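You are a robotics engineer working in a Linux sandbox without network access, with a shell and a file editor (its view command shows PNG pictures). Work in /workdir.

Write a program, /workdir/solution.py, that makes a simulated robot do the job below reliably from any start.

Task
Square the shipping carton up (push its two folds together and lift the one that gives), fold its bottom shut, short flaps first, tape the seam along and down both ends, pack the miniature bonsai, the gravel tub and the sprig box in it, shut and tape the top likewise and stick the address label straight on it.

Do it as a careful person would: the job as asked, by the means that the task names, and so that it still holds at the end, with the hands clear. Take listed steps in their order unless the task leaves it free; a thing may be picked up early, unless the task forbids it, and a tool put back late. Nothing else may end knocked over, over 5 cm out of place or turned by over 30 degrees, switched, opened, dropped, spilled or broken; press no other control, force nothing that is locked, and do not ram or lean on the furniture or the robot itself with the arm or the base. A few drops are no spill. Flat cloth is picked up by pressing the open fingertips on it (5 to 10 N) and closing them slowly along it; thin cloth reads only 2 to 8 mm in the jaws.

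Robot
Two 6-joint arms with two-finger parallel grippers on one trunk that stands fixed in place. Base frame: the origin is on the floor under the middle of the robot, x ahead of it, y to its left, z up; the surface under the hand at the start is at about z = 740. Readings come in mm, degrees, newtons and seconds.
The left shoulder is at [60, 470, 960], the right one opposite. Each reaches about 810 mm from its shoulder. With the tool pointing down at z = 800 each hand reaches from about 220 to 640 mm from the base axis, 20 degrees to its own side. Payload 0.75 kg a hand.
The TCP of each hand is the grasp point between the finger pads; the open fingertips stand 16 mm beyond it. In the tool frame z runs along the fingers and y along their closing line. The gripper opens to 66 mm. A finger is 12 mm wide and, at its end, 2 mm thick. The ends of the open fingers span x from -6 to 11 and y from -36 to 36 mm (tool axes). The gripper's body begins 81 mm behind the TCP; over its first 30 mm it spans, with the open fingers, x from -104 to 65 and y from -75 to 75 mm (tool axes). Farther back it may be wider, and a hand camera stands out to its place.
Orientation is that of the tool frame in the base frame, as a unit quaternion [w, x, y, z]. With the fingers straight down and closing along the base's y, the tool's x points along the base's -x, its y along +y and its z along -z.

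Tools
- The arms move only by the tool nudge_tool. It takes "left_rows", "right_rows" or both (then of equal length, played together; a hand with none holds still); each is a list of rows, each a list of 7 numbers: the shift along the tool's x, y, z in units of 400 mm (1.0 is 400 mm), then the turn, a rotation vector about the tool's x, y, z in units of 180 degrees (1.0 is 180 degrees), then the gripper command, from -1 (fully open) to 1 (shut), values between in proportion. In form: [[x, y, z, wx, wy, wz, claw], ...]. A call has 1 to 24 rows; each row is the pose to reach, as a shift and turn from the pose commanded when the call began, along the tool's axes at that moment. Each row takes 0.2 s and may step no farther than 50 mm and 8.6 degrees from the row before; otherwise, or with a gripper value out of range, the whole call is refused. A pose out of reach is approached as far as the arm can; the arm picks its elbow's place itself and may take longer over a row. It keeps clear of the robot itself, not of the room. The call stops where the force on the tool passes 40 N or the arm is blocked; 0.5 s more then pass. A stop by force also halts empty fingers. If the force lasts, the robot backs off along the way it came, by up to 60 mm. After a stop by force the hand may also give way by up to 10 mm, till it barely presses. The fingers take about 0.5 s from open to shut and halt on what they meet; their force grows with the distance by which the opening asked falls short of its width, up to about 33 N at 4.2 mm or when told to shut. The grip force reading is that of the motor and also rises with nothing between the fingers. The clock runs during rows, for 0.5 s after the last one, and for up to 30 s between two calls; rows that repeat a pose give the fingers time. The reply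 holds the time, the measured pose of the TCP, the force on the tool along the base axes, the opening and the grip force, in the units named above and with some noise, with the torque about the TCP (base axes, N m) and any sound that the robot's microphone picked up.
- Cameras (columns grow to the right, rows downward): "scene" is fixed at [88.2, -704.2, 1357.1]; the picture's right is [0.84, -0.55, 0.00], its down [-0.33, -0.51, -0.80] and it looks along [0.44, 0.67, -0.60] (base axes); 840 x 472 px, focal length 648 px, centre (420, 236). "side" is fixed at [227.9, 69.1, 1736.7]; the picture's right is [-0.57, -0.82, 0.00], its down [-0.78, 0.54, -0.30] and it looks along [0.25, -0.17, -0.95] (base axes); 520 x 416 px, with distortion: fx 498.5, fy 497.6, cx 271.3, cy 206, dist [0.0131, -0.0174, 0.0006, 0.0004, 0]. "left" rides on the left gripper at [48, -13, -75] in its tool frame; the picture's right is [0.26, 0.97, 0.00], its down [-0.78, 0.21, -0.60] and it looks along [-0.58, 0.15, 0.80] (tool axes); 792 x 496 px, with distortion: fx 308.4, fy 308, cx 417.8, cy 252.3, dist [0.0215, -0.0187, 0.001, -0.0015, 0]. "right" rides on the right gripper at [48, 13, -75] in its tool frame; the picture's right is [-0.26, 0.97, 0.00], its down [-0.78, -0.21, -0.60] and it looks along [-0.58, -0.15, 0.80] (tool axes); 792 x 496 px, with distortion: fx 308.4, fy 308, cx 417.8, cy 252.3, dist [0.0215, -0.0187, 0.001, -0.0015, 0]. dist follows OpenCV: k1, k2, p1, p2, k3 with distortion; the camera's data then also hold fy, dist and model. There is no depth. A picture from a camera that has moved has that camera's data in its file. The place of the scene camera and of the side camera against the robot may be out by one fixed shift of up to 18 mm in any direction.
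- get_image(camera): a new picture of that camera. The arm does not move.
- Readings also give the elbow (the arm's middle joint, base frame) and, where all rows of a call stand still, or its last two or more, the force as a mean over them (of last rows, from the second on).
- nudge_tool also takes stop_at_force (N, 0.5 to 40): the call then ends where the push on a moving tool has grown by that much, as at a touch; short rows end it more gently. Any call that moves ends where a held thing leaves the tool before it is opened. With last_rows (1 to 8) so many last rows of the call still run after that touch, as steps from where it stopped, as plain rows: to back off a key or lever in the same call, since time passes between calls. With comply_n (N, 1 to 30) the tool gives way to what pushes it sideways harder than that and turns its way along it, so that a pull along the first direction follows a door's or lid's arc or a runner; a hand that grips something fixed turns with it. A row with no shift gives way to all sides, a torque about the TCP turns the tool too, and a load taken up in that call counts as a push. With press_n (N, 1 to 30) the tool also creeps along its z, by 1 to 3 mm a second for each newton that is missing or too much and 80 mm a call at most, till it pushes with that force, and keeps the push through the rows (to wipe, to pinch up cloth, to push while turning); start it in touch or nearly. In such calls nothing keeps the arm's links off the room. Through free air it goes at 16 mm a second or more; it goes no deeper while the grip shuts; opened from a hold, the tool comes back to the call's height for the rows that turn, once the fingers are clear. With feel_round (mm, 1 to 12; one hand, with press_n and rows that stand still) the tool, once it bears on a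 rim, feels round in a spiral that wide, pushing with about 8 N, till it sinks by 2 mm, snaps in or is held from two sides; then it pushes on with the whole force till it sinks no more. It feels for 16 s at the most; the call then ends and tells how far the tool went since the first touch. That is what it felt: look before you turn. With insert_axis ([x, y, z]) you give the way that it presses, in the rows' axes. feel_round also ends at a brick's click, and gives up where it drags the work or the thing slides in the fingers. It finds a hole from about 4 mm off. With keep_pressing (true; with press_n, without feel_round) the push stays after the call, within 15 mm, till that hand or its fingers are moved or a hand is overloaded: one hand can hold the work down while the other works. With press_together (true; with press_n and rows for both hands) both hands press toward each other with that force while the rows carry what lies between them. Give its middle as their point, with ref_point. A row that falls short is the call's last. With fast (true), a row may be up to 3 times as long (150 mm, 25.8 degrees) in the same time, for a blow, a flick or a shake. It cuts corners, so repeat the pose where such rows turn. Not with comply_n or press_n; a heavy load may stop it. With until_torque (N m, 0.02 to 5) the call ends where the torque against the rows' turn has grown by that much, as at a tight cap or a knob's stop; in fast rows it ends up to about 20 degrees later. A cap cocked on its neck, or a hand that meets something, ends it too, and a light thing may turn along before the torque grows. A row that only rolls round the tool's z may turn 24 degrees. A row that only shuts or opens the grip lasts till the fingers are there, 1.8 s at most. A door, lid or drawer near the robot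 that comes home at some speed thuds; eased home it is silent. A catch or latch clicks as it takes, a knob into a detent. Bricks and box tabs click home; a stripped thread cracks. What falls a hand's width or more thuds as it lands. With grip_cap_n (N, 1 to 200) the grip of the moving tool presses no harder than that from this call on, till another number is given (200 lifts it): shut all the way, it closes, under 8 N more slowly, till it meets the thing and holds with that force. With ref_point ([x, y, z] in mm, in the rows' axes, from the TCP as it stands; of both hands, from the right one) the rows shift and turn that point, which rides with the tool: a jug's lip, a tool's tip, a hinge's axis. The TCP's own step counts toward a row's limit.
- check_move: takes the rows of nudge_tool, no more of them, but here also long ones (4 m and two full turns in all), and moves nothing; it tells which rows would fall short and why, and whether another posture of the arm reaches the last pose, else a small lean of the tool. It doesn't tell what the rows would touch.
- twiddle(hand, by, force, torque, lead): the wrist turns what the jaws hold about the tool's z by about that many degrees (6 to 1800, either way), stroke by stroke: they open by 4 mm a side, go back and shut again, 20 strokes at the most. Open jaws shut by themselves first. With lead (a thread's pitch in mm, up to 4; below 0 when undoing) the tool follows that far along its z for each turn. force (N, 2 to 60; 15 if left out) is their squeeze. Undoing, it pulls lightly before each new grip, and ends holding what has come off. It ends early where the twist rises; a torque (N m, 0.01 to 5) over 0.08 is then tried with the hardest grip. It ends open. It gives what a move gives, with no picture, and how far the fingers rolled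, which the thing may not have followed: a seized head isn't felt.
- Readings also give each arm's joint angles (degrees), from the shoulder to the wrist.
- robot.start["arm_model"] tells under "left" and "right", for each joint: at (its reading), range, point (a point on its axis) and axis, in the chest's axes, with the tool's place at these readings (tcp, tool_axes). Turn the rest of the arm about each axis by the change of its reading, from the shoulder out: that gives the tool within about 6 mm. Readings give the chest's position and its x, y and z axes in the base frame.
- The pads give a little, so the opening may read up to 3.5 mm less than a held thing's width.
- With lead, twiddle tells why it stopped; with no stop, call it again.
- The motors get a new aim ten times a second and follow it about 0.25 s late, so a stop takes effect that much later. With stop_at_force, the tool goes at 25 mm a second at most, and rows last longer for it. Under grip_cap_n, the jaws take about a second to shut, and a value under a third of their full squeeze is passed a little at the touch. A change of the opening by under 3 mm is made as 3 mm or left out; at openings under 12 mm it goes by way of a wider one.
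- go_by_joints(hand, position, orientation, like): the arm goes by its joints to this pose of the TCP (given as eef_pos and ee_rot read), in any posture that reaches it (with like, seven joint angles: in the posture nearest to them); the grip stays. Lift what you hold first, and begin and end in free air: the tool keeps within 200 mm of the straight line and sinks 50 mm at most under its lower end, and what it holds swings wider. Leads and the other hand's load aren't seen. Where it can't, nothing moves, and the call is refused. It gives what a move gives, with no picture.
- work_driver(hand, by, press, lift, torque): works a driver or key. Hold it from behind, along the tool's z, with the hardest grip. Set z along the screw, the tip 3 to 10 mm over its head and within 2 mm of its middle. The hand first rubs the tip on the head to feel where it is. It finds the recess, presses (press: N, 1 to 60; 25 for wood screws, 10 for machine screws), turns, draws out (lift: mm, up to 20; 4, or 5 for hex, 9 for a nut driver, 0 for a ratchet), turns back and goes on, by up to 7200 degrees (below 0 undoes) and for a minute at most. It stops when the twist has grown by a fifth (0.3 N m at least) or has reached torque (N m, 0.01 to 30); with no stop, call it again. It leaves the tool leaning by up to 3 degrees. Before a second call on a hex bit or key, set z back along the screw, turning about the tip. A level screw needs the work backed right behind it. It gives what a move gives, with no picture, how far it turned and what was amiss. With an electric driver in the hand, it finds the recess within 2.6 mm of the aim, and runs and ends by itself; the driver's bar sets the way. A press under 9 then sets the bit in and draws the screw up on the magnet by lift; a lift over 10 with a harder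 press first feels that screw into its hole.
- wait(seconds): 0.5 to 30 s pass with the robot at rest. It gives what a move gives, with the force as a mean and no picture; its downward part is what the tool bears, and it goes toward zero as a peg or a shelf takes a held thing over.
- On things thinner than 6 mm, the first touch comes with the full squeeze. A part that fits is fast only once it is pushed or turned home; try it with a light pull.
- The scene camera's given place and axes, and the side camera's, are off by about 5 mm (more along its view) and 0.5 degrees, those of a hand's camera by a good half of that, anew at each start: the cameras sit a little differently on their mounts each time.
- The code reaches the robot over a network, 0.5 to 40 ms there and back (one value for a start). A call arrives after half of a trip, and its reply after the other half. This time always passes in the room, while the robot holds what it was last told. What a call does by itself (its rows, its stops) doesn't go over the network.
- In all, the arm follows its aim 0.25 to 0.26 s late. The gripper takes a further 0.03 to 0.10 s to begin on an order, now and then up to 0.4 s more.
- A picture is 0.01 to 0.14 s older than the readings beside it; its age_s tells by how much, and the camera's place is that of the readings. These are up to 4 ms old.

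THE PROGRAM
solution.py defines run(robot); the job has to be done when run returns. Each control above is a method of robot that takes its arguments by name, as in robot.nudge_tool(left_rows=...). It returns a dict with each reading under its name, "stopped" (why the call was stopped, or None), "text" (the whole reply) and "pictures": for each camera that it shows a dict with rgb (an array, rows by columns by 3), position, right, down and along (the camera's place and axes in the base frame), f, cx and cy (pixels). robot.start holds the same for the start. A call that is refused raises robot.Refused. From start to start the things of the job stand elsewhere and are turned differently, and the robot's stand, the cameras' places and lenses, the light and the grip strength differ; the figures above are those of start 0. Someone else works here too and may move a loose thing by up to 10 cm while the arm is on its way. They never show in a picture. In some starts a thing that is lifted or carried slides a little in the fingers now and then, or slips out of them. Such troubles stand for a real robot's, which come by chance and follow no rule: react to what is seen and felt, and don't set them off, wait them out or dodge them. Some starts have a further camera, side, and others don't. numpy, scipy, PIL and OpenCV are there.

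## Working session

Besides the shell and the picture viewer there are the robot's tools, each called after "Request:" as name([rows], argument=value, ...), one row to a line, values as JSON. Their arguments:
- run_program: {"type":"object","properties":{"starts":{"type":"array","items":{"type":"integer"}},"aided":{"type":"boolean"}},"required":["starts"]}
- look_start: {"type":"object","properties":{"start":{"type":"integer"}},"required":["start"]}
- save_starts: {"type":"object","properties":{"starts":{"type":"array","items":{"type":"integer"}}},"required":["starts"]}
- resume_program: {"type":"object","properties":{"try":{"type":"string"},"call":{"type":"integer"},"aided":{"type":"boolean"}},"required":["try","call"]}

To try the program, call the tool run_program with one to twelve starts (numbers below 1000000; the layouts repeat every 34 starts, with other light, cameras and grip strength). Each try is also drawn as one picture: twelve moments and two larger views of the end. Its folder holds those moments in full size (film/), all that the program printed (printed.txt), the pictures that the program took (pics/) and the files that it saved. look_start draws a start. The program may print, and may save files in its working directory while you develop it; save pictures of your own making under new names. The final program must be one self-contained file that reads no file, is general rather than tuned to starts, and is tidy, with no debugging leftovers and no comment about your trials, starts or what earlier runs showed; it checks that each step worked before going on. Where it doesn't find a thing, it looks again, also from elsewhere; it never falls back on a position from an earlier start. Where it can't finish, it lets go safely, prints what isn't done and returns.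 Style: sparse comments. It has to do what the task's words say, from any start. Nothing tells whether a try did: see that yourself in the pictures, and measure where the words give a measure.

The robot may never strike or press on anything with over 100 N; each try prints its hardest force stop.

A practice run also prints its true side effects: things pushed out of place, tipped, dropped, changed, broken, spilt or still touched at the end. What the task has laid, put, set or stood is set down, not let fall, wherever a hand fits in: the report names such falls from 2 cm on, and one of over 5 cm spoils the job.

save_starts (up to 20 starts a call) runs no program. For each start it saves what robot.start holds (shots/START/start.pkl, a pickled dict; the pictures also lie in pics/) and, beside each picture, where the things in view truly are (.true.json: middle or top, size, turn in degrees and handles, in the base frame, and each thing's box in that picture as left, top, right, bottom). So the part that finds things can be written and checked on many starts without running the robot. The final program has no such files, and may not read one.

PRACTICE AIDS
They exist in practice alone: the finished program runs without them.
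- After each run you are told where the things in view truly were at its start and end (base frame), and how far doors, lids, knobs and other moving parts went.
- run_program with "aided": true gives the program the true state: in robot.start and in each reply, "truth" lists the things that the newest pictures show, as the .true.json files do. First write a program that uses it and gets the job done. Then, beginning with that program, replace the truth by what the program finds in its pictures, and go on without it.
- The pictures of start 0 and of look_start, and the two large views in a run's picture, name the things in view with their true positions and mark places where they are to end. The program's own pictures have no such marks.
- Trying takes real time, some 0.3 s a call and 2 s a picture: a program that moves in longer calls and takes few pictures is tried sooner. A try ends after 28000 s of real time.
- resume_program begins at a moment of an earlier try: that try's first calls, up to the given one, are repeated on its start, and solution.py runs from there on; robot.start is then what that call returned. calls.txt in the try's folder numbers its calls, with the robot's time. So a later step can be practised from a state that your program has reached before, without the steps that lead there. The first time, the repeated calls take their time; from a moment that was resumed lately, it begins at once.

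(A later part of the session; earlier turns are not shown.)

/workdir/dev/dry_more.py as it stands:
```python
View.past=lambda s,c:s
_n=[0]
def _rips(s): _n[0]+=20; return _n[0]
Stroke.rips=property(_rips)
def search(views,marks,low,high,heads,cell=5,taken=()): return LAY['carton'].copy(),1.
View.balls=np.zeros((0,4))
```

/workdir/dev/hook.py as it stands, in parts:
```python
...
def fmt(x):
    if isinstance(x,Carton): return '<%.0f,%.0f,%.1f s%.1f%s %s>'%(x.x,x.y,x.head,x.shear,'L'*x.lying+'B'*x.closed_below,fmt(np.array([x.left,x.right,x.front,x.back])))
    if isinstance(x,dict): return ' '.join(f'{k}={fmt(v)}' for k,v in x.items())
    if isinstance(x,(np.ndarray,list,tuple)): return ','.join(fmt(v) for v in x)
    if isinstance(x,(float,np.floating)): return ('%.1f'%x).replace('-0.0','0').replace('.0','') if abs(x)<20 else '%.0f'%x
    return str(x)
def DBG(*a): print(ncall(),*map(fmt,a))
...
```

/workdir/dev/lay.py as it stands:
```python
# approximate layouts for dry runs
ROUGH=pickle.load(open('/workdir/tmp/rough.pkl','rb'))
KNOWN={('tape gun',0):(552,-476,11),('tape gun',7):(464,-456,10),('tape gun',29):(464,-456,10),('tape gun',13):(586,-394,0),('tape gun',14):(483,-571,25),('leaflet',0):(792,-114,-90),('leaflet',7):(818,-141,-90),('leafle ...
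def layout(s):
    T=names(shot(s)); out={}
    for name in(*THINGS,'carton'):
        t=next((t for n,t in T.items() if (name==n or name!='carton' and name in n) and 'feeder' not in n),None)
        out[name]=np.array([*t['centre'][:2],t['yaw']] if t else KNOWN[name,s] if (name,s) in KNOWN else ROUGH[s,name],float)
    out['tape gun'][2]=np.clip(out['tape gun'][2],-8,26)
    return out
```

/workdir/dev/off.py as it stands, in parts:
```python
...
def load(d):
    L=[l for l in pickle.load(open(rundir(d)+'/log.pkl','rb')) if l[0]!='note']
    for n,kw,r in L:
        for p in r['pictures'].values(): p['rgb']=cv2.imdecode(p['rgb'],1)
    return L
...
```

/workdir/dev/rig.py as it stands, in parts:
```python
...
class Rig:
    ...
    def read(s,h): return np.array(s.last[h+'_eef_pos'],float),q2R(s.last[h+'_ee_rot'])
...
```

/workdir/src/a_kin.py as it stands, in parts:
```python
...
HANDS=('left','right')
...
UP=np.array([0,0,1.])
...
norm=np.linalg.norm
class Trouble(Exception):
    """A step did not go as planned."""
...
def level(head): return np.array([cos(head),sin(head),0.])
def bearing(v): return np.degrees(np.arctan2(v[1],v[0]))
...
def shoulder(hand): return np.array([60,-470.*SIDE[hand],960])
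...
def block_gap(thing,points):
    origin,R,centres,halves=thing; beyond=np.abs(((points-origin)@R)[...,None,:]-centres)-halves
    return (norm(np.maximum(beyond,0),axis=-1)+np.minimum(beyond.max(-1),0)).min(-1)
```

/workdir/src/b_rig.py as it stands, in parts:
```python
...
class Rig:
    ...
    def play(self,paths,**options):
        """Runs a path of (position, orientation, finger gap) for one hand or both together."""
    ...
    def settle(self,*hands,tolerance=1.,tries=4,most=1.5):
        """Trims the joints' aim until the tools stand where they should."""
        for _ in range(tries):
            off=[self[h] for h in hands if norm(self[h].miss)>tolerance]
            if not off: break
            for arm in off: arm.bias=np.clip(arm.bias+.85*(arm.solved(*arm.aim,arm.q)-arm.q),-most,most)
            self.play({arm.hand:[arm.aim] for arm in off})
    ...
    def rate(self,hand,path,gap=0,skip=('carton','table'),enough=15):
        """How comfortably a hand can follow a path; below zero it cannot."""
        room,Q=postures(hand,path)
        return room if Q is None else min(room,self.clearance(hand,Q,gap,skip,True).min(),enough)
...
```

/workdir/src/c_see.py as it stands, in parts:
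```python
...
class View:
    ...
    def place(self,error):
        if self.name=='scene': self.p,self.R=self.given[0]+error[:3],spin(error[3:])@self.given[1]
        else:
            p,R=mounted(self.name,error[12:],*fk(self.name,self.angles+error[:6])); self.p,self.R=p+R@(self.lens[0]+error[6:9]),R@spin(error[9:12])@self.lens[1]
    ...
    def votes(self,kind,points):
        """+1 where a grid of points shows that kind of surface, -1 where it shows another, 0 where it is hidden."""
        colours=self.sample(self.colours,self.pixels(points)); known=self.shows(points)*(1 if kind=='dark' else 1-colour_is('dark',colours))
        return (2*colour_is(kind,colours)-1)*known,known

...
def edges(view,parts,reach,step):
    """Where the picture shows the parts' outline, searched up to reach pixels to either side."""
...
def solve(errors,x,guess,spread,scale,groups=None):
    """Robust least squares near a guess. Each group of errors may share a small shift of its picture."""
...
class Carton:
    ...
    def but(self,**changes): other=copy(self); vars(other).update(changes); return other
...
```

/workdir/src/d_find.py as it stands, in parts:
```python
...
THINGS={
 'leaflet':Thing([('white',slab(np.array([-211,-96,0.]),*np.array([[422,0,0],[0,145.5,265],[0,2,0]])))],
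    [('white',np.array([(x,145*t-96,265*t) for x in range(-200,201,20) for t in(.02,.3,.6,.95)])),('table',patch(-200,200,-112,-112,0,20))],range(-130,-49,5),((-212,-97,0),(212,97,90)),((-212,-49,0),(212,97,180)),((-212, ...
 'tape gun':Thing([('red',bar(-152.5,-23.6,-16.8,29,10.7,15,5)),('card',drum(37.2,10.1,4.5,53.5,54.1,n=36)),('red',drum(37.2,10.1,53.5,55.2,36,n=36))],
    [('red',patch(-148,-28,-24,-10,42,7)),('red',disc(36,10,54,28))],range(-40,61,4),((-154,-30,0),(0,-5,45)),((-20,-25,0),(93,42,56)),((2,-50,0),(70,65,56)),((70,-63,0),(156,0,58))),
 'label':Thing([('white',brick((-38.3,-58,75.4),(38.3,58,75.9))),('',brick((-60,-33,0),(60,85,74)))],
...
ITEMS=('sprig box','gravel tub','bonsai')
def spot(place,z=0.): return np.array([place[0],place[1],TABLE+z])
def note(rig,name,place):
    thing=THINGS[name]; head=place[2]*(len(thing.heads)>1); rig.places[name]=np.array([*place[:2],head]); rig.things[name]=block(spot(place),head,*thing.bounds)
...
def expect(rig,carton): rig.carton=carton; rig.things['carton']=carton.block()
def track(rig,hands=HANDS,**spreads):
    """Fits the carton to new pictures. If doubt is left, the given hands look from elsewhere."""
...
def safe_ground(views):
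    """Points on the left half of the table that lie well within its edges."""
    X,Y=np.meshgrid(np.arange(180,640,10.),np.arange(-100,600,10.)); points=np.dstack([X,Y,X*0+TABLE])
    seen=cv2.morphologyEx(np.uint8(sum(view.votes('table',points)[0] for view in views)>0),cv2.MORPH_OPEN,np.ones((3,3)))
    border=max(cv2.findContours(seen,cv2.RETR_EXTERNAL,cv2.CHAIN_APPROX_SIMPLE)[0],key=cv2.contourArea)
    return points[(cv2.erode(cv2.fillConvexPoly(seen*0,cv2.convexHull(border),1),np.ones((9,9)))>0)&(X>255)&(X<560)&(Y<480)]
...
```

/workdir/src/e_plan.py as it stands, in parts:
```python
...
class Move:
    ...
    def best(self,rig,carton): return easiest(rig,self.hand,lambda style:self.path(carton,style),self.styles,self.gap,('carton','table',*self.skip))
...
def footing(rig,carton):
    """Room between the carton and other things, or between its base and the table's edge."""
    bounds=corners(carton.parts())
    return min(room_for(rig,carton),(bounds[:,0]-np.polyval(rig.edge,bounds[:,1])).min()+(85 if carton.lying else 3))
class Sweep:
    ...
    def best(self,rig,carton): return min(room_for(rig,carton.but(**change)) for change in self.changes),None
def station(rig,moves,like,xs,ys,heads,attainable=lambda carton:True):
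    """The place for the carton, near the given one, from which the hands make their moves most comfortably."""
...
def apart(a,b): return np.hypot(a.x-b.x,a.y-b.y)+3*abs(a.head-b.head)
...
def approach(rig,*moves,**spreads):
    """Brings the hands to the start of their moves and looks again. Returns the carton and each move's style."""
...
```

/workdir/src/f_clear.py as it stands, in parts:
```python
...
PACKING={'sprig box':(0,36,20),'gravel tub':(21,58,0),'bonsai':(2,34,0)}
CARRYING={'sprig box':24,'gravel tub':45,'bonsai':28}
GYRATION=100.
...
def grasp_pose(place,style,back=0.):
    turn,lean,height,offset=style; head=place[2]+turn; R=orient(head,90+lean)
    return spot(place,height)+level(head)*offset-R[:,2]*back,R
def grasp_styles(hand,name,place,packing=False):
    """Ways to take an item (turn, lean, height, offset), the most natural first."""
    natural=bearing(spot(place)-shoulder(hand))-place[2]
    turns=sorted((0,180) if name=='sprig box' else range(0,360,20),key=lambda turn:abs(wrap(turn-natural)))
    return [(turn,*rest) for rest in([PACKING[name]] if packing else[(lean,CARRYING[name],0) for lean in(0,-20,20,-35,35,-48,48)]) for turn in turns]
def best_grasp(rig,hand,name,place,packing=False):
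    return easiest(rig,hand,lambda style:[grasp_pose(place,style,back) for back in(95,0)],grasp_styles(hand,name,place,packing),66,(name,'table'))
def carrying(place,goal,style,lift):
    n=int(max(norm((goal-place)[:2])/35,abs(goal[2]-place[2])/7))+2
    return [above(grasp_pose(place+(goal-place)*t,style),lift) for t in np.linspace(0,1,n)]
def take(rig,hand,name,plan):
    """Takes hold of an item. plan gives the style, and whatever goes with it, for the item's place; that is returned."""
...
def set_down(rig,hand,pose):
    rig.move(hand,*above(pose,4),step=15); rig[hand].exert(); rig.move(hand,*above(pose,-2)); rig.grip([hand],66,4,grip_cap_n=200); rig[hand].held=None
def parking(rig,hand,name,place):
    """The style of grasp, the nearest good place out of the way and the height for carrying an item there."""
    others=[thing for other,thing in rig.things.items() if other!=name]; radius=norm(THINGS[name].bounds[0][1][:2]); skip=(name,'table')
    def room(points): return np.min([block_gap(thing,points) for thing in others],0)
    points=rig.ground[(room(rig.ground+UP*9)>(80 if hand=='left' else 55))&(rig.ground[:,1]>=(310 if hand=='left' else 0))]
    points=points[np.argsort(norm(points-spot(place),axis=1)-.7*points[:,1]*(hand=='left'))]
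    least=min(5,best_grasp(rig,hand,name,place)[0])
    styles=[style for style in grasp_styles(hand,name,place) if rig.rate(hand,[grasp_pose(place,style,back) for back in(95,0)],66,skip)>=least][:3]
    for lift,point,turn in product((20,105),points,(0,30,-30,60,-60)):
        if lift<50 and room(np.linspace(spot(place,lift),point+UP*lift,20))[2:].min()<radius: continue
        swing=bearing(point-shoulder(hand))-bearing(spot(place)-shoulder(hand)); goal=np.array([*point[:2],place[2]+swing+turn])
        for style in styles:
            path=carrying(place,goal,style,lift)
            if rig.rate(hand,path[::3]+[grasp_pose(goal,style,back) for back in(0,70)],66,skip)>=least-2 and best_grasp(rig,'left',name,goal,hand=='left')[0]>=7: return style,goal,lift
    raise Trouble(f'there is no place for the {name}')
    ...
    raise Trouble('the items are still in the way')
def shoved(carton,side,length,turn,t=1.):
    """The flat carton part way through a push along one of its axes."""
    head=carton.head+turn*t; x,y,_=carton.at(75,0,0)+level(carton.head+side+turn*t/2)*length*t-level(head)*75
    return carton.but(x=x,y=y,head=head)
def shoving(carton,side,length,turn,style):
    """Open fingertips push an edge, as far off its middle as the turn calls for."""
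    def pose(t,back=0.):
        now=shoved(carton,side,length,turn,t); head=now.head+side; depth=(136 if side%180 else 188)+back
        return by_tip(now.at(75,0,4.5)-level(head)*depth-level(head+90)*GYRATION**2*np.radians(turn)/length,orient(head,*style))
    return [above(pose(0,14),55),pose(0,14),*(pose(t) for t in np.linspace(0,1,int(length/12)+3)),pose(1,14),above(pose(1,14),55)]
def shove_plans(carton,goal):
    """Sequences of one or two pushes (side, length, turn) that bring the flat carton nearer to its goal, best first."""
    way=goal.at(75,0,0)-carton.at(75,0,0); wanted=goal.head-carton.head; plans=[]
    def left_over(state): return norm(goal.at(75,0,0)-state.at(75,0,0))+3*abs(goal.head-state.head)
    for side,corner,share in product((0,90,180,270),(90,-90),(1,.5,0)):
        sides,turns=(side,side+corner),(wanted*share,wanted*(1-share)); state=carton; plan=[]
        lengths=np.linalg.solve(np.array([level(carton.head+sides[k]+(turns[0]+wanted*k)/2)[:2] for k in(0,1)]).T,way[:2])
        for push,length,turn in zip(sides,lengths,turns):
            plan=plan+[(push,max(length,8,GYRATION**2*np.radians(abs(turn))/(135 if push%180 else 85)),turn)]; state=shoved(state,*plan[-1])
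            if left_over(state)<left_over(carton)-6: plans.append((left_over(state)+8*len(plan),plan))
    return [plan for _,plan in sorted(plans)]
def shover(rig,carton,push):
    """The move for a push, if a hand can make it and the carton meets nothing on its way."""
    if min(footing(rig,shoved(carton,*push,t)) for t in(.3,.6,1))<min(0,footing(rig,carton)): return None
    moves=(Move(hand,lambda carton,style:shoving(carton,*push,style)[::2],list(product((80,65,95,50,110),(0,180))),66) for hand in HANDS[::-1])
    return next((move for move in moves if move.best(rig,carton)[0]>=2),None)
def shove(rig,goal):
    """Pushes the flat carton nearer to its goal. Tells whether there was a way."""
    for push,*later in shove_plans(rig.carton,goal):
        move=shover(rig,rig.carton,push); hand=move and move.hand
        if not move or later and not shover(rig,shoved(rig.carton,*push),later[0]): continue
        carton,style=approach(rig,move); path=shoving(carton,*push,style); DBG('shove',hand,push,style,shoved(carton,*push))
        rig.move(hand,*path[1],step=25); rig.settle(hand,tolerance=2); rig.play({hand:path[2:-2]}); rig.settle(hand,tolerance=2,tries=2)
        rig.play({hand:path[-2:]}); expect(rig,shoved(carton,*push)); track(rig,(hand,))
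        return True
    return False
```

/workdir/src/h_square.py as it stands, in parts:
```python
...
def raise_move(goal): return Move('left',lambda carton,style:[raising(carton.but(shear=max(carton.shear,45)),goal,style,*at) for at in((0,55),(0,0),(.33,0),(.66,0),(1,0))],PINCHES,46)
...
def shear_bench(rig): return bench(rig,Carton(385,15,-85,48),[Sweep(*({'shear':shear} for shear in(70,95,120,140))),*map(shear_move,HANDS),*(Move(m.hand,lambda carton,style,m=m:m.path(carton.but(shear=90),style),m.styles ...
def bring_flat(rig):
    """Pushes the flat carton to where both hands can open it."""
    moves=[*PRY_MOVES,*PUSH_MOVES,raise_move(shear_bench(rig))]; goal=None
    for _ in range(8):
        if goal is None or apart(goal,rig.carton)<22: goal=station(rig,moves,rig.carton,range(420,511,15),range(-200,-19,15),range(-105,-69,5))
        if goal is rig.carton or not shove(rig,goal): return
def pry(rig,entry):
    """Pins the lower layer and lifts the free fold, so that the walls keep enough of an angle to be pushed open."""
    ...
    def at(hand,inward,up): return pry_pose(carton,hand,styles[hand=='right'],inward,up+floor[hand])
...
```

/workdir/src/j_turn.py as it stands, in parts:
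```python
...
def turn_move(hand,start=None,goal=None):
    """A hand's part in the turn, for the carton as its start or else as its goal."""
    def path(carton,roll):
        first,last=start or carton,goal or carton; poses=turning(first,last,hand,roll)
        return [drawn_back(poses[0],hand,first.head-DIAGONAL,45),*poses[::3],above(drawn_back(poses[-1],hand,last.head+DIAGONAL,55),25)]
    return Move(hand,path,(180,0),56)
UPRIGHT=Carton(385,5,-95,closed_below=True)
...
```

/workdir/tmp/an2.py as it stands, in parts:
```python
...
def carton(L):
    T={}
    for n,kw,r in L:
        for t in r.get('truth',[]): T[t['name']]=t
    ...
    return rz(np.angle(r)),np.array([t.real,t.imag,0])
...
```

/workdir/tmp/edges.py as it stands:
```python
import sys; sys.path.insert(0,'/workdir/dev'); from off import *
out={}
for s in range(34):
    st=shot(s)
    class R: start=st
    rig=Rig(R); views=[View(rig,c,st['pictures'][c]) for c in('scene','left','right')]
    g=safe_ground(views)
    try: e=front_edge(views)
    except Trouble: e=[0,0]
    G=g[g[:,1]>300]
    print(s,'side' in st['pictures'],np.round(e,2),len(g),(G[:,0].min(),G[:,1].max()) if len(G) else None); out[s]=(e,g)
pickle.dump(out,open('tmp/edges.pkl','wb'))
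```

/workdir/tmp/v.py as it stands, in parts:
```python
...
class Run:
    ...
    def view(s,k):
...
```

View /workdir/tmp/m.png

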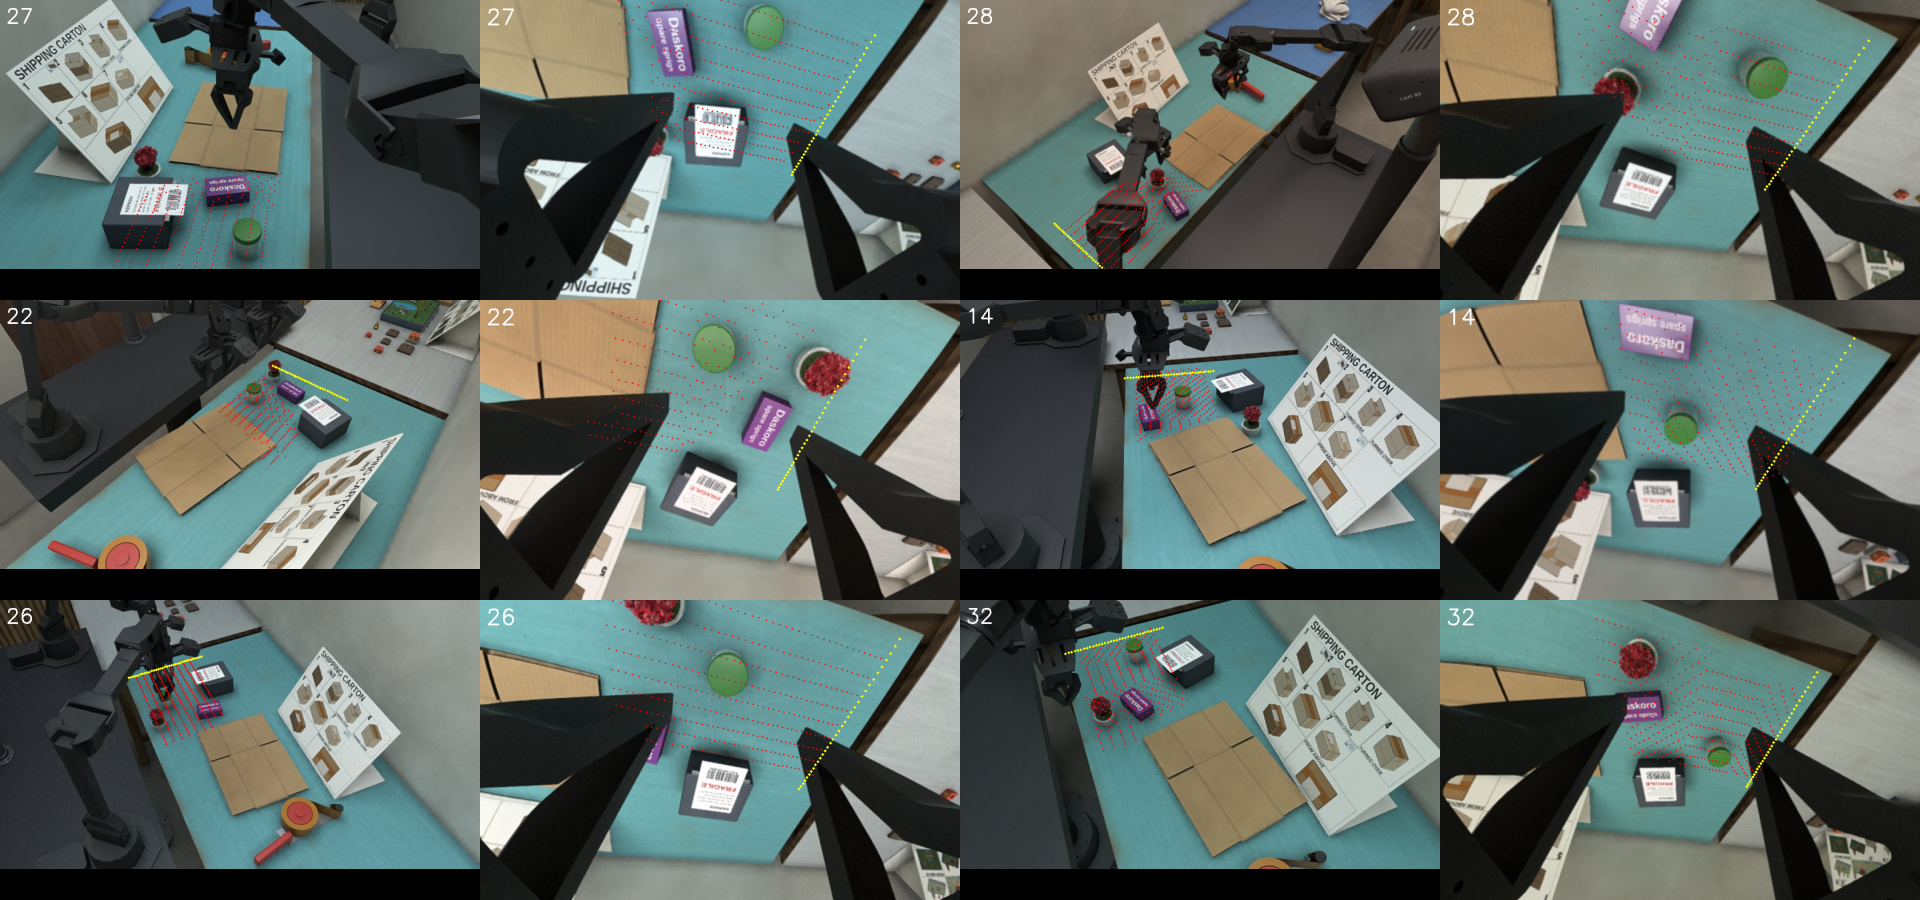

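```bash
cd /workdir && mkdir -p bak && cp -r src bak/src_1230 && cat > tmp/ed.py <<'E'
import sys; sys.path.insert(0,'/workdir/tmp'); from sub import sub
sub('d_find.py',"""    seen=cv2.morphologyEx(np.uint8(sum(view.votes('table',points)[0] for view in views)>0),cv2.MORPH_OPEN,np.ones((3,3)))""",
"""    votes,known=np.sum([view.votes('table',points) for view in views],0); seen=cv2.morphologyEx(np.uint8(votes>.2-.4*known),cv2.MORPH_OPEN,np.ones((3,3)))""")
s=open('/workdir/src/f_clear.py').read()
a,b=s.index('def parking('),s.index('def shoved(')
s=s[:a]+'''def parking_line(rig): return min(310,rig.ground[:,1].max()-30)
def parking(rig,hand,name,place):
    """The style of grasp, a good place out of the way and the height for carrying an item there. The right hand only passes items on."""
    others=[thing for other,thing in rig.things.items() if other!=name]; radius=norm(THINGS[name].bounds[0][1][:2]); skip=(name,'table')
    def room(points): return np.min([block_gap(thing,points) for thing in others],0)
    line=parking_line(rig) if hand=='left' else 70; points=rig.ground[(room(rig.ground+UP*9)>radius+8)&(rig.ground[:,1]>=line-70)]
    cost=norm(points-spot(place),axis=1)+6*np.maximum(80-room(points+UP*9),0)+5*np.maximum(line-points[:,1],0)*(hand=='left')
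    least=min(5,best_grasp(rig,hand,name,place)[0])
    styles=[style for style in grasp_styles(hand,name,place) if rig.rate(hand,[grasp_pose(place,style,back) for back in(95,0)],66,skip)>=least][:3]
    for point,turn in product(points[np.argsort(cost)[:120]],(0,30,-30,60,-60)):
        lift=20 if room(np.linspace(spot(place,20),point+UP*20,20))[2:].min()>=radius else 105
        swing=bearing(point-shoulder(hand))-bearing(spot(place)-shoulder(hand)); goal=np.array([*point[:2],place[2]+swing+turn])
        for style in styles:
            path=carrying(place,goal,style,lift)
            if rig.rate(hand,path[::3]+[grasp_pose(goal,style,back) for back in(0,70)],66,skip)>=least-2 and best_grasp(rig,'left',name,goal,hand=='left')[0]>=7: return style,goal,lift
    raise Trouble(f'there is no place for the {name}')
def make_room(rig):
    """Moves the items to the left, away from where the carton is worked on."""
    parked=[]
    for _ in range(8):
        names=[name for name in ITEMS if name in rig.things and (name not in parked and rig.places[name][1]<parking_line(rig)-15 or best_grasp(rig,'left',name,rig.places[name],True)[0]<3)]
        if not names: return
        hand,name=max(product(HANDS,sorted(names,key=lambda name:-rig.places[name][1])),key=lambda job:min(1,best_grasp(rig,*job,rig.places[job[1]])[0]))
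        style,goal,lift=take(rig,hand,name,lambda place:parking(rig,hand,name,place))
        path=carrying(rig.places[name],goal,style,lift); rig.move(hand,*path[0],step=20); rig.play({hand:path}); set_down(rig,hand,grasp_pose(goal,style))
        note(rig,name,goal); rig.move(hand,*grasp_pose(goal,style,70),step=25); parked+=[name]*(hand=='left'); DBG('parked',name,goal,lift)
    raise Trouble('the items are still in the way')
'''+s[b:]
a,b=s.index('def shove_plans('),s.index('def shover(')
s=s[:a]+'''def shove_plans(carton,goal):
    """Sequences of one or two pushes (side, length, turn) that bring the flat carton to its goal, best first."""
    way=goal.at(75,0,0)-carton.at(75,0,0); wanted=goal.head-carton.head; plans=[]
    for side,corner,share in product((0,90,180,270),(90,-90),(1,.5,0)):
        sides,turns=(side,side+corner),(wanted*share,wanted*(1-share)); state=carton; plan=[]
        lengths=np.linalg.solve(np.array([level(carton.head+sides[k]+(turns[0]+wanted*k)/2)[:2] for k in(0,1)]).T,way[:2])
        for push,length,turn in zip(sides,lengths,turns):
            plan=plan+[(push,max(length,8,GYRATION**2*np.radians(abs(turn))/(135 if push%180 else 85)),turn)]; state=shoved(state,*plan[-1])
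            if apart(state,goal)<min(16,apart(carton,goal)-6): plans.append((apart(state,goal)+8*len(plan),plan))
    return [plan for _,plan in sorted(plans)]
'''+s[b:]
a=s.index('def shove(')
s=s[:a]+'''def first_push(rig,goal):
    """The first push of a feasible way to the goal, and its move."""
    for push,*later in shove_plans(rig.carton,goal):
        move=shover(rig,rig.carton,push)
        if move and(not later or shover(rig,shoved(rig.carton,*push),later[0])): return push,move
def shove(rig,push,move):
    hand=move.hand; carton,style=approach(rig,move); path=shoving(carton,*push,style); DBG('shove',hand,push,style,shoved(carton,*push))
    rig.move(hand,*path[1],step=25); rig.settle(hand,tolerance=2); rig.play({hand:path[2:-2]}); rig.settle(hand,tolerance=2,tries=2)
    rig.play({hand:path[-2:]}); expect(rig,shoved(carton,*push)); track(rig,(hand,))
'''
open('/workdir/src/f_clear.py','w').write(s)
sub('f_clear.py',"""    return [(turn,*rest) for rest in([PACKING[name]] if packing else[(lean,CARRYING[name],0) for lean in(0,-20,20,-35,35,-48,48)]) for turn in turns]""",
"""    ways=[(lean,CARRYING[name],offset) for offset in((0,24,-24) if name=='sprig box' else(0,)) for lean in(0,-20,20,-35,35,-48,48)]
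    return [(turn,*way) for way in([PACKING[name]] if packing else ways) for turn in turns]""")
sub('h_square.py',"""raise_move(shear_bench(rig))]; goal=None
    for _ in range(8):
        if goal is None or apart(goal,rig.carton)<22: goal=station(rig,moves,rig.carton,range(420,511,15),range(-200,-19,15),range(-105,-69,5))
        if goal is rig.carton or not shove(rig,goal): return""","""raise_move(shear_bench(rig))]
    for _ in range(6):
        goal=station(rig,moves,rig.carton,range(420,556,15),range(-200,-19,15),range(-105,-69,5),lambda goal:first_push(rig,goal))
        if goal is rig.carton: return
        shove(rig,*first_push(rig,goal))""")
E
python3 tmp/ed.py && python3 tmp/edges.py | cut -c1-100 | awk '{printf "%s ; ", $0} NR%2==0{print ""}' | sed 's/np.float64//g'
```

```text
0 True [  0. 258.] 1179 ((300.0), (470.0)) ; 1 True [  0. 214.] 1675 ((260.0), (470.0)) ; 
2 True [ -0.  253.2] 1460 ((280.0), (430.0)) ; 3 True [ -0.  237.7] 1385 ((270.0), (400.0)) ; 
4 True [0 0] 864 ((360.0), (400.0)) ; 5 True [  0.  258.3] 1162 ((300.0), (400.0)) ; 
6 True [0 0] 1182 ((260.0), (420.0)) ; 7 True [ -0.  271.5] 1348 ((320.0), (470.0)) ; 
8 True [  0. 312.] 867 ((360.0), (370.0)) ; 9 True [  0. 262.] 1220 ((280.0), (470.0)) ; 
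10 True [  0.  305.2] 853 ((350.0), (400.0)) ; 11 True [  0.  302.4] 901 ((350.0), (470.0)) ; 
12 True [ -0.  250.4] 1404 ((290.0), (410.0)) ; 13 True [ -0.  265.7] 1106 ((290.0), (470.0)) ; 
14 True [ -0.  263.8] 926 ((310.0), (340.0)) ; 15 True [ -0.1 294. ] 1081 ((310.0), (440.0)) ; 
16 True [  0. 306.] 947 ((350.0), (410.0)) ; 17 True [ -0.  254.4] 1306 ((290.0), (410.0)) ; 
18 True [ -0.  249.4] 1123 ((280.0), (410.0)) ; 19 True [  0. 262.] 1173 ((310.0), (430.0)) ; 
20 True [ -0.1 260. ] 1188 ((280.0), (440.0)) ; 21 True [  0. 254.] 1222 ((300.0), (470.0)) ; 
22 True [  0.  198.5] 1377 ((260.0), (400.0)) ; 23 True [  0.2 316.4] 1526 ((280.0), (450.0)) ; 
24 True [  0.1 296.5] 868 ((390.0), (410.0)) ; 25 True [  0. 247.] 1524 ((290.0), (470.0)) ; 
26 True [ -0.  256.2] 1130 ((350.0), (320.0)) ; 27 True [ -0.  191.4] 1196 ((260.0), (310.0)) ; 
28 True [ -0.  260.4] 998 ((290.0), (320.0)) ; 29 True [  0.  265.6] 1582 ((270.0), (470.0)) ; 
30 True [  0.1 234.8] 1050 ((280.0), (370.0)) ; 31 True [  0. 342.] 809 ((390.0), (430.0)) ; 
32 True [  0.1 243.6] 1063 ((370.0), (320.0)) ; 33 True [  0. 246.] 1024 ((330.0), (420.0)) ; 
```

```bash
cd /workdir && cat >> dev/dry_more.py <<'E'
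_E=pickle.load(open('/workdir/tmp/edges.pkl','rb'))
def safe_ground(views): return _E[START%34][1]
def front_edge(views):
    g=safe_ground(0); x=g[:,0].min()-45; e=_E[START%34][0][1]
    return np.array([0,e if abs(e-x)<28 else x])
E
(python3 dev/dry2.py 0:17 > tmp/d1.txt 2>&1 &) ; timeout 570 python3 dev/dry2.py 17:34 > tmp/d2.txt 2>&1; cat tmp/d1.txt tmp/d2.txt | cut -c1-200
```

```text
0: ok 652 calls 202 pics 949 s, cpu 30
1: ok 651 calls 208 pics 942 s, cpu 31
2: ok 656 calls 204 pics 972 s, cpu 28
3: ok 648 calls 208 pics 943 s, cpu 31
4: ok 640 calls 208 pics 936 s, cpu 20
5: ok 670 calls 208 pics 941 s, cpu 29
6: ok 631 calls 208 pics 977 s, cpu 28
7: ok 649 calls 206 pics 940 s, cpu 32
8: ok 648 calls 208 pics 940 s, cpu 17
9: ok 656 calls 208 pics 943 s, cpu 31
10: ok 660 calls 214 pics 949 s, cpu 23
11: ok 636 calls 206 pics 928 s, cpu 47
12: ok 631 calls 208 pics 944 s, cpu 38
13: ok 657 calls 208 pics 947 s, cpu 30
14: ok 660 calls 210 pics 952 s, cpu 35
15: ok 650 calls 208 pics 931 s, cpu 31
16: ok 650 calls 208 pics 939 s, cpu 21
```

```bash
cd /workdir && pkill -f dry2.py; (python3 -u dev/dry2.py 17:26 > tmp/d1.txt 2>&1 &) ; timeout 500 python3 -u dev/dry2.py 26:34 > tmp/d2.txt 2>&1; cat tmp/d1.txt tmp/d2.txt | cut -c1-200
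```

```text
17: ok 641 calls 208 pics 934 s, cpu 30
18: ok 646 calls 214 pics 962 s, cpu 34
19: ok 659 calls 208 pics 968 s, cpu 37
20: ok 666 calls 202 pics 933 s, cpu 33
21: ok 634 calls 200 pics 961 s, cpu 33
22: ok 630 calls 208 pics 945 s, cpu 27
23: ok 662 calls 208 pics 966 s, cpu 32
24: ok 637 calls 208 pics 954 s, cpu 23
25: 26: ok 627 calls 208 pics 976 s, cpu 38
27: splay:33 approach:51 go:46 travel:157 route:146 there is no free way for the left hand
28: ok 653 calls 208 pics 953 s, cpu 27
29: ok 626 calls 208 pics 950 s, cpu 34
30: ok 646 calls 208 pics 948 s, cpu 86
31: tape:14 lay_tape:104 move:94 play:71 commands:47 the right hand cannot reach [ 621. -324. 1214.]
32: ok 636 calls 196 pics 922 s, cpu 28
33: ok 647 calls 208 pics 962 s, cpu 33
```

```bash
cd /workdir && cat tmp/d1.txt | tail -1; (python3 -u dev/dry2.py 27 -v > tmp/d1.txt 2>&1 &) ; timeout 500 python3 -u dev/dry2.py 31 -v > tmp/d2.txt 2>&1; sleep 8; cat tmp/d1.txt tmp/d2.txt | grep -E 'station|==|shove|parked|hand' | cut -c1-170
```

```text
25: ok 645 calls 208 pics 936 s, cpu 43
27: == 0 find the things 0
== 1 make room 30
   parked gravel tub 320,280,17.7 20
   parked sprig box 430,280,47 105
   parked bonsai 390,0,13.9 105
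   parked bonsai 550,270,33 105
== 2 push the carton into reach 71
   station <360,-15,-75.0 s48.0 0,0,0,0> 29 10.1,10,10,10,10,10,10,10,10
   station <435,-200,-90.0 s2.0L 0,0,0,0> 70 -0.2,0.2,10,10,-0.1
   shove right 90,30,0 95,0 <435,-197,-90.0 s2.0L 0,0,0,0>
   station <435,-197,-90.0 s2.0L 0,0,0,0> 70 -2.7,-2,10,10,0.6
== 3 open the carton 75
   station <360,-15,-75.0 s48.0 0,0,0,0> 29 10.1,10,10,10,10,10,10,10,10
   station <435,-197,-90.0 s2.0L 0,0,0,0> 70 -2.7,-2,10,10,0.6
== 4 stand it up 123
   station <360,-15,-75.0 s48.0 0,0,0,0> 29 10.1,10,10,10,10,10,10,10,10
== 5 square it 141
31: == 0 find the things 0
== 1 make room 30
   parked bonsai 550,310,4.1 20
   parked sprig box 440,310,-130 20
   parked gravel tub 390,420,42 105
== 2 push the carton into reach 60
   station <435,15,-85.0 s48.0 0,0,0,0> 23 71,10,10,10,10,10,10,10,10
   station <495,-125,-90.0 s2.0L 0,0,0,0> 66 9.1,9.4,10,10,10
   shove right 180,25,12 95,0 <496,-122,-90.0 s2.0L 0,0,0,0>
   station <496,-122,-90.0 s2.0L 0,0,0,0> 70 9.3,10,10,10,9.3
== 3 open the carton 64
   station <435,15,-85.0 s48.0 0,0,0,0> 23 71,10,10,10,10,10,10,10,10
   station <496,-122,-90.0 s2.0L 0,0,0,0> 70 9.3,10,10,10,9.3
== 4 stand it up 97
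   station <435,15,-85.0 s48.0 0,0,0,0> 23 71,10,10,10,10,10,10,10,10
== 5 square it 110
   station <435,15,-85.0 s48.0 0,0,0,0> 23 71,10,10,10,10,10,10,10,10
== 6 short 120
== 7 long 139
   station <465,-135,-50.0 s90.0 86,85,0,39> -4.8 -1.7,9.9,1.4,4.6,10
== 8 tape 169
tape:14 lay_tape:104 move:94 play:71 commands:47 the right hand cannot reach [ 621. -324. 1214.]
```

```bash
cd /workdir && sleep 20; cat tmp/d1.txt | grep -E 'station|==|shove|parked|hand' | tail -8 | cut -c1-170
```

```text
   station <375,-165,-50.0 s90.0 86,85,0,39> 56 7.6,10,10,4.6,10
== 8 tape 201
== 9 gun back 337
== 10 turn 343
   station <355,50,-100.0 s90.0B 0,0,0,0> -5.6 -2.2,2.3,10,10
== 11 splay 371
   station <345,10,-90.0 s90.0B 0,0,-20,-20> 2.9 3.2,4.4,10,10,10,4.9,10,10,10,10,10
splay:33 approach:51 go:46 travel:157 route:146 there is no free way for the left hand
```

```bash
cd /workdir && cat >> dev/dry_more.py <<'E'
_skip=DBG_SKIP
def DBG_SKIP(rig,n):
    _skip(rig,n)
    if os.environ.get('AT')==str(n): exec(open('tmp/at.py').read(),globals()); raise SystemExit
E
cat > tmp/at.py <<'E'
rig=RIG; print(fmt(rig.carton),fmt(rig.places))
for head in(-110,-100,-90,-80):
  for x in(325,340,355,370):
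    print(head,x,*['%d:%s'%(y,'/'.join('%.0f'%v for v in[footing(rig,c),*(m.best(rig,c)[0] for m in[*(turn_move(h,start=rig.carton) for h in HANDS),*map(splay_move,HANDS)])])) for y in(-100,-70,-40,-10,20,50) for c in[UPRIGHT.but(x=x,y=y,head=head)]])
E
AT=10 python3 -u dev/dry2.py 27
```

```text
27: <375,-165,-50.0 s90.0 90,90,90,90> leaflet=744,-226,-90 tape gun=485,-650,26 label=496,87,-81 sprig box=430,280,47 gravel tub=320,280,0 bonsai=550,270,0
-110 325 -100:25/10/10/-99/8 -70:24/10/10/-99/10 -40:11/10/10/-99/10 -10:4/7/10/-99/10 20:-1/4/10/-99/10 50:-5/2/10/-99/10
-110 340 -100:38/10/10/-99/8 -70:16/10/10/-99/10 -40:-3/10/10/-99/10 -10:-11/8/10/-99/10 20:-14/-4/10/-99/10 50:-14/-11/10/-99/10
-110 355 -100:32/10/10/-99/8 -70:4/10/10/-99/10 -40:-13/6/10/-99/10 -10:-14/-3/10/-99/10 20:-14/-9/10/-99/10 50:-15/-26/10/-99/10
-110 370 -100:29/10/10/-99/8 -70:1/10/10/-99/10 -40:-15/3/10/-99/10 -10:-17/-8/10/-99/10 20:-20/-9/10/-99/10 50:-25/-30/10/-99/10
-100 325 -100:40/-8/10/-99/5 -70:30/-8/10/-99/8 -40:18/-8/10/-99/8 -10:13/-8/10/1/10 20:9/-8/10/10/10 50:10/-8/10/10/10
-100 340 -100:36/-4/10/-99/4 -70:16/-4/10/-99/9 -40:3/-4/10/-99/8 -10:-1/-4/10/-8/10 20:-6/-4/10/2/10 50:1/-5/10/10/10
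-100 355 -100:24/10/10/-99/4 -70:3/10/10/-99/9 -40:-8/9/10/-99/7 -10:-14/5/10/-99/10 20:-14/1/10/-7/10 50:-6/-2/10/2/10
-100 370 -100:16/10/10/-99/5 -70:-4/10/10/-99/10 -40:-14/10/10/-99/7 -10:-14/7/10/-99/9 20:-15/3/10/-99/10 50:-15/-4/10/-7/10
-90 325 -100:51/-31/10/-1/-1 -70:36/-31/10/10/3 -40:31/-31/10/10/8 -10:26/-31/10/10/10 20:21/-31/10/10/8 50:26/-31/10/10/9
-90 340 -100:40/-16/10/-9/1 -70:23/-16/10/3/4 -40:16/-16/10/10/9 -10:11/-16/10/10/10 20:6/-16/10/10/8 50:11/-18/10/10/8
-90 355 -100:29/-8/10/-99/2 -70:11/-8/10/-5/5 -40:1/-8/10/6/10 -10:-4/-8/10/10/10 20:-9/-8/10/10/9 50:-4/-8/10/10/8
-90 370 -100:17/-8/10/-99/3 -70:1/-8/10/-99/6 -40:-14/-8/10/-3/10 -10:-14/-8/10/7/10 20:-14/-8/10/10/9 50:-14/-8/8/10/7
-80 325 -100:40/-46/10/10/-1 -70:40/-46/10/10/4 -40:40/-46/10/10/5 -10:40/-46/10/10/10 20:35/-49/7/10/10 50:29/-46/4/10/10
-80 340 -100:47/-46/10/10/-0 -70:36/-46/10/10/5 -40:31/-46/9/10/7 -10:25/-49/6/10/10 20:20/-46/3/10/10 50:15/-46/-1/10/10
-80 355 -100:36/-38/8/10/1 -70:21/-38/7/10/6 -40:16/-38/5/10/8 -10:10/-38/2/10/10 20:6/-38/-2/10/10 50:1/-38/-10/10/10
-80 370 -100:27/-23/5/10/3 -70:6/-23/3/10/8 -40:1/-23/0/10/10 -10:-4/-23/-3/10/10 20:-9/-23/-99/10/10 50:-14/-23/-99/10/10
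```

```bash
cd /workdir && ./out 090_start5 . 150 | sed -n '/== 12/,/== 13/p;/== 16/,$p'; python3 tmp/v.py 090_start5 1090 1140
```

```text
== 12 pack #635
639 take sprig box 450,420,-43 |T 444,422,757 y137 t0 0,0,36,20
643 opening 49
650 track 3 <387,54,-90.1 s92.6B 0.3,0.9,-20,-19.3> 87 1.2 |T 382,57 y-90 t90 kt-20 ft-20 lt1 lw88
652 track 4 <388,54,-90.0 s92.1B -0.1,0.3,-22,-18.6> 90 0.4 |T 382,57 y-90 t90 kt-20 ft-20 lt1 lw88
659 in l:-1.1,0.1,0.3 r:1.5,0.5,-2.8 |T 381,110,888 y90 t0
662 low l:0.3,-0.1,0.7 r:1.5,0.8,-2.4 |T 382,110,780 y90 t0
665 l:-1.4,2.2,-2.4
669 out l:0.9,0,-3.8 r:1.4,1.6,-2.2 |uvz -64,0,-32 y0 t0
670 -65,-1.6,-0.4 37 1,0.8,1.3
670 None
674 take gravel tub 327,309,0 |T 321,312,771 y92 t0 320,21,58,0
678 opening 51
683 track 3 <388,55,-90.0 s92.5B 1.2,-0.1,-21,-19.2> 88 0.5 |T 382,57 y-90 t90 kt-20 ft-20 lt1 lw88
687 in l:0.7,0.2,0.2 r:1.5,2.3,-1.9 |T 383,-11,901 y-138 t0
690 low l:0.3,0.6,-0.4 r:1.5,2.4,-1.9 |T 382,-10,792 y-138 t0
693 l:1.7,-0.7,0.9
697 out l:2.4,-2,-2.6 r:1.4,2.6,-2 |uvz 79,2,-18.5 y42 t0
698 81,1.8,0.4 73 0.9,0.8,6.2
698 81
706 take bonsai 455,286,0 |T 449,289,783 y57 t0 340,2,34,0
709 opening 52
714 track 3 <389,56,-90.1 s92.6B -2.6,-0.2,-21,-19> 84 0.8 |T 382,57 y-90 t90 kt-20 ft-20 lt1 lw88
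721 in l:-0.4,-0.6,-0.9 r:1.2,3.1,-2.3 |T 382,47,914 y167 t0
727 low l:0.7,-1.1,1.6 r:1.2,3.1,-2.3 |T 383,47,804 y167 t1
730 l:0,-0.8,1.5
734 out l:-0.3,0.4,-0.2 r:1.1,3.2,-2.4 |uvz 10,2,-10.5 y-13 t1
735 11.6,1.6,-1.3 70 0.6,0.7,5
735 11.6
== 13 short #735
== 16 gun back #1046
1056 gun back 456,-517,-1.3 l:-1,-0.3,4.1 r:-1.1,-0.6,-6.5 |T 451,-513,769 y-2 t0
== 17 peel #1056
1060 582,68,-73 |T 578,71,815 y-73 t0
1069 grip l:1.7,0.1,7.4 r:0.3,-1.5,-3.7 |T 579,71,821 y-73 t0
1075 peeled l:1.7,1.8,-4.2 r:1,-1.7,-2.8 |T 476,41,896 y-73 t35
== 18 stick #1076
1095 track 3 <419,-162,-44.4 s90.6B 90,90,87,86> 85 0.3 |T 414,-160 y-45 t90 kt90 ft90 lt90 lw89 rt90
1096 over l:0.6,-0.5,-0.8 r:-0.8,0.6,1.6 |uvz 8.1,-22,141 y0 t35
1104 50 l:0.1,-0.6,2.7 r:0.4,0,3.5 |uvz 6,-22,86 y0 t33
1107 35 l:-0.6,0.1,-0.7 r:0.6,-0.2,4.3 |uvz 2.5,-22,77 y0 t21
1110 20 l:0.1,-0.4,-0.1 r:0.7,-0.3,4.7 |uvz 1.8,-21,70 y0 t13
1113 6 l:-0.1,-1.4,2.5 r:1.1,-0.4,4.9 |uvz 0.7,-23,64 y0 t0
1134 done l:-1.3,1.3,-1.9 r:0.4,-1.2,-0.4 |uvz -0.4,-23,58 y0 t0
== 19 finish #1134
end 1140 1294.2
1093s 1094l 1095r 1096r 1104r 1107r 1110r 1113r 1134r
```

```bash
cd /workdir && python3 tmp/v.py 090_start5 3 600 669 697 734 1069 1075 1076 1096 1134 1056
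```

```text
(no output)
```

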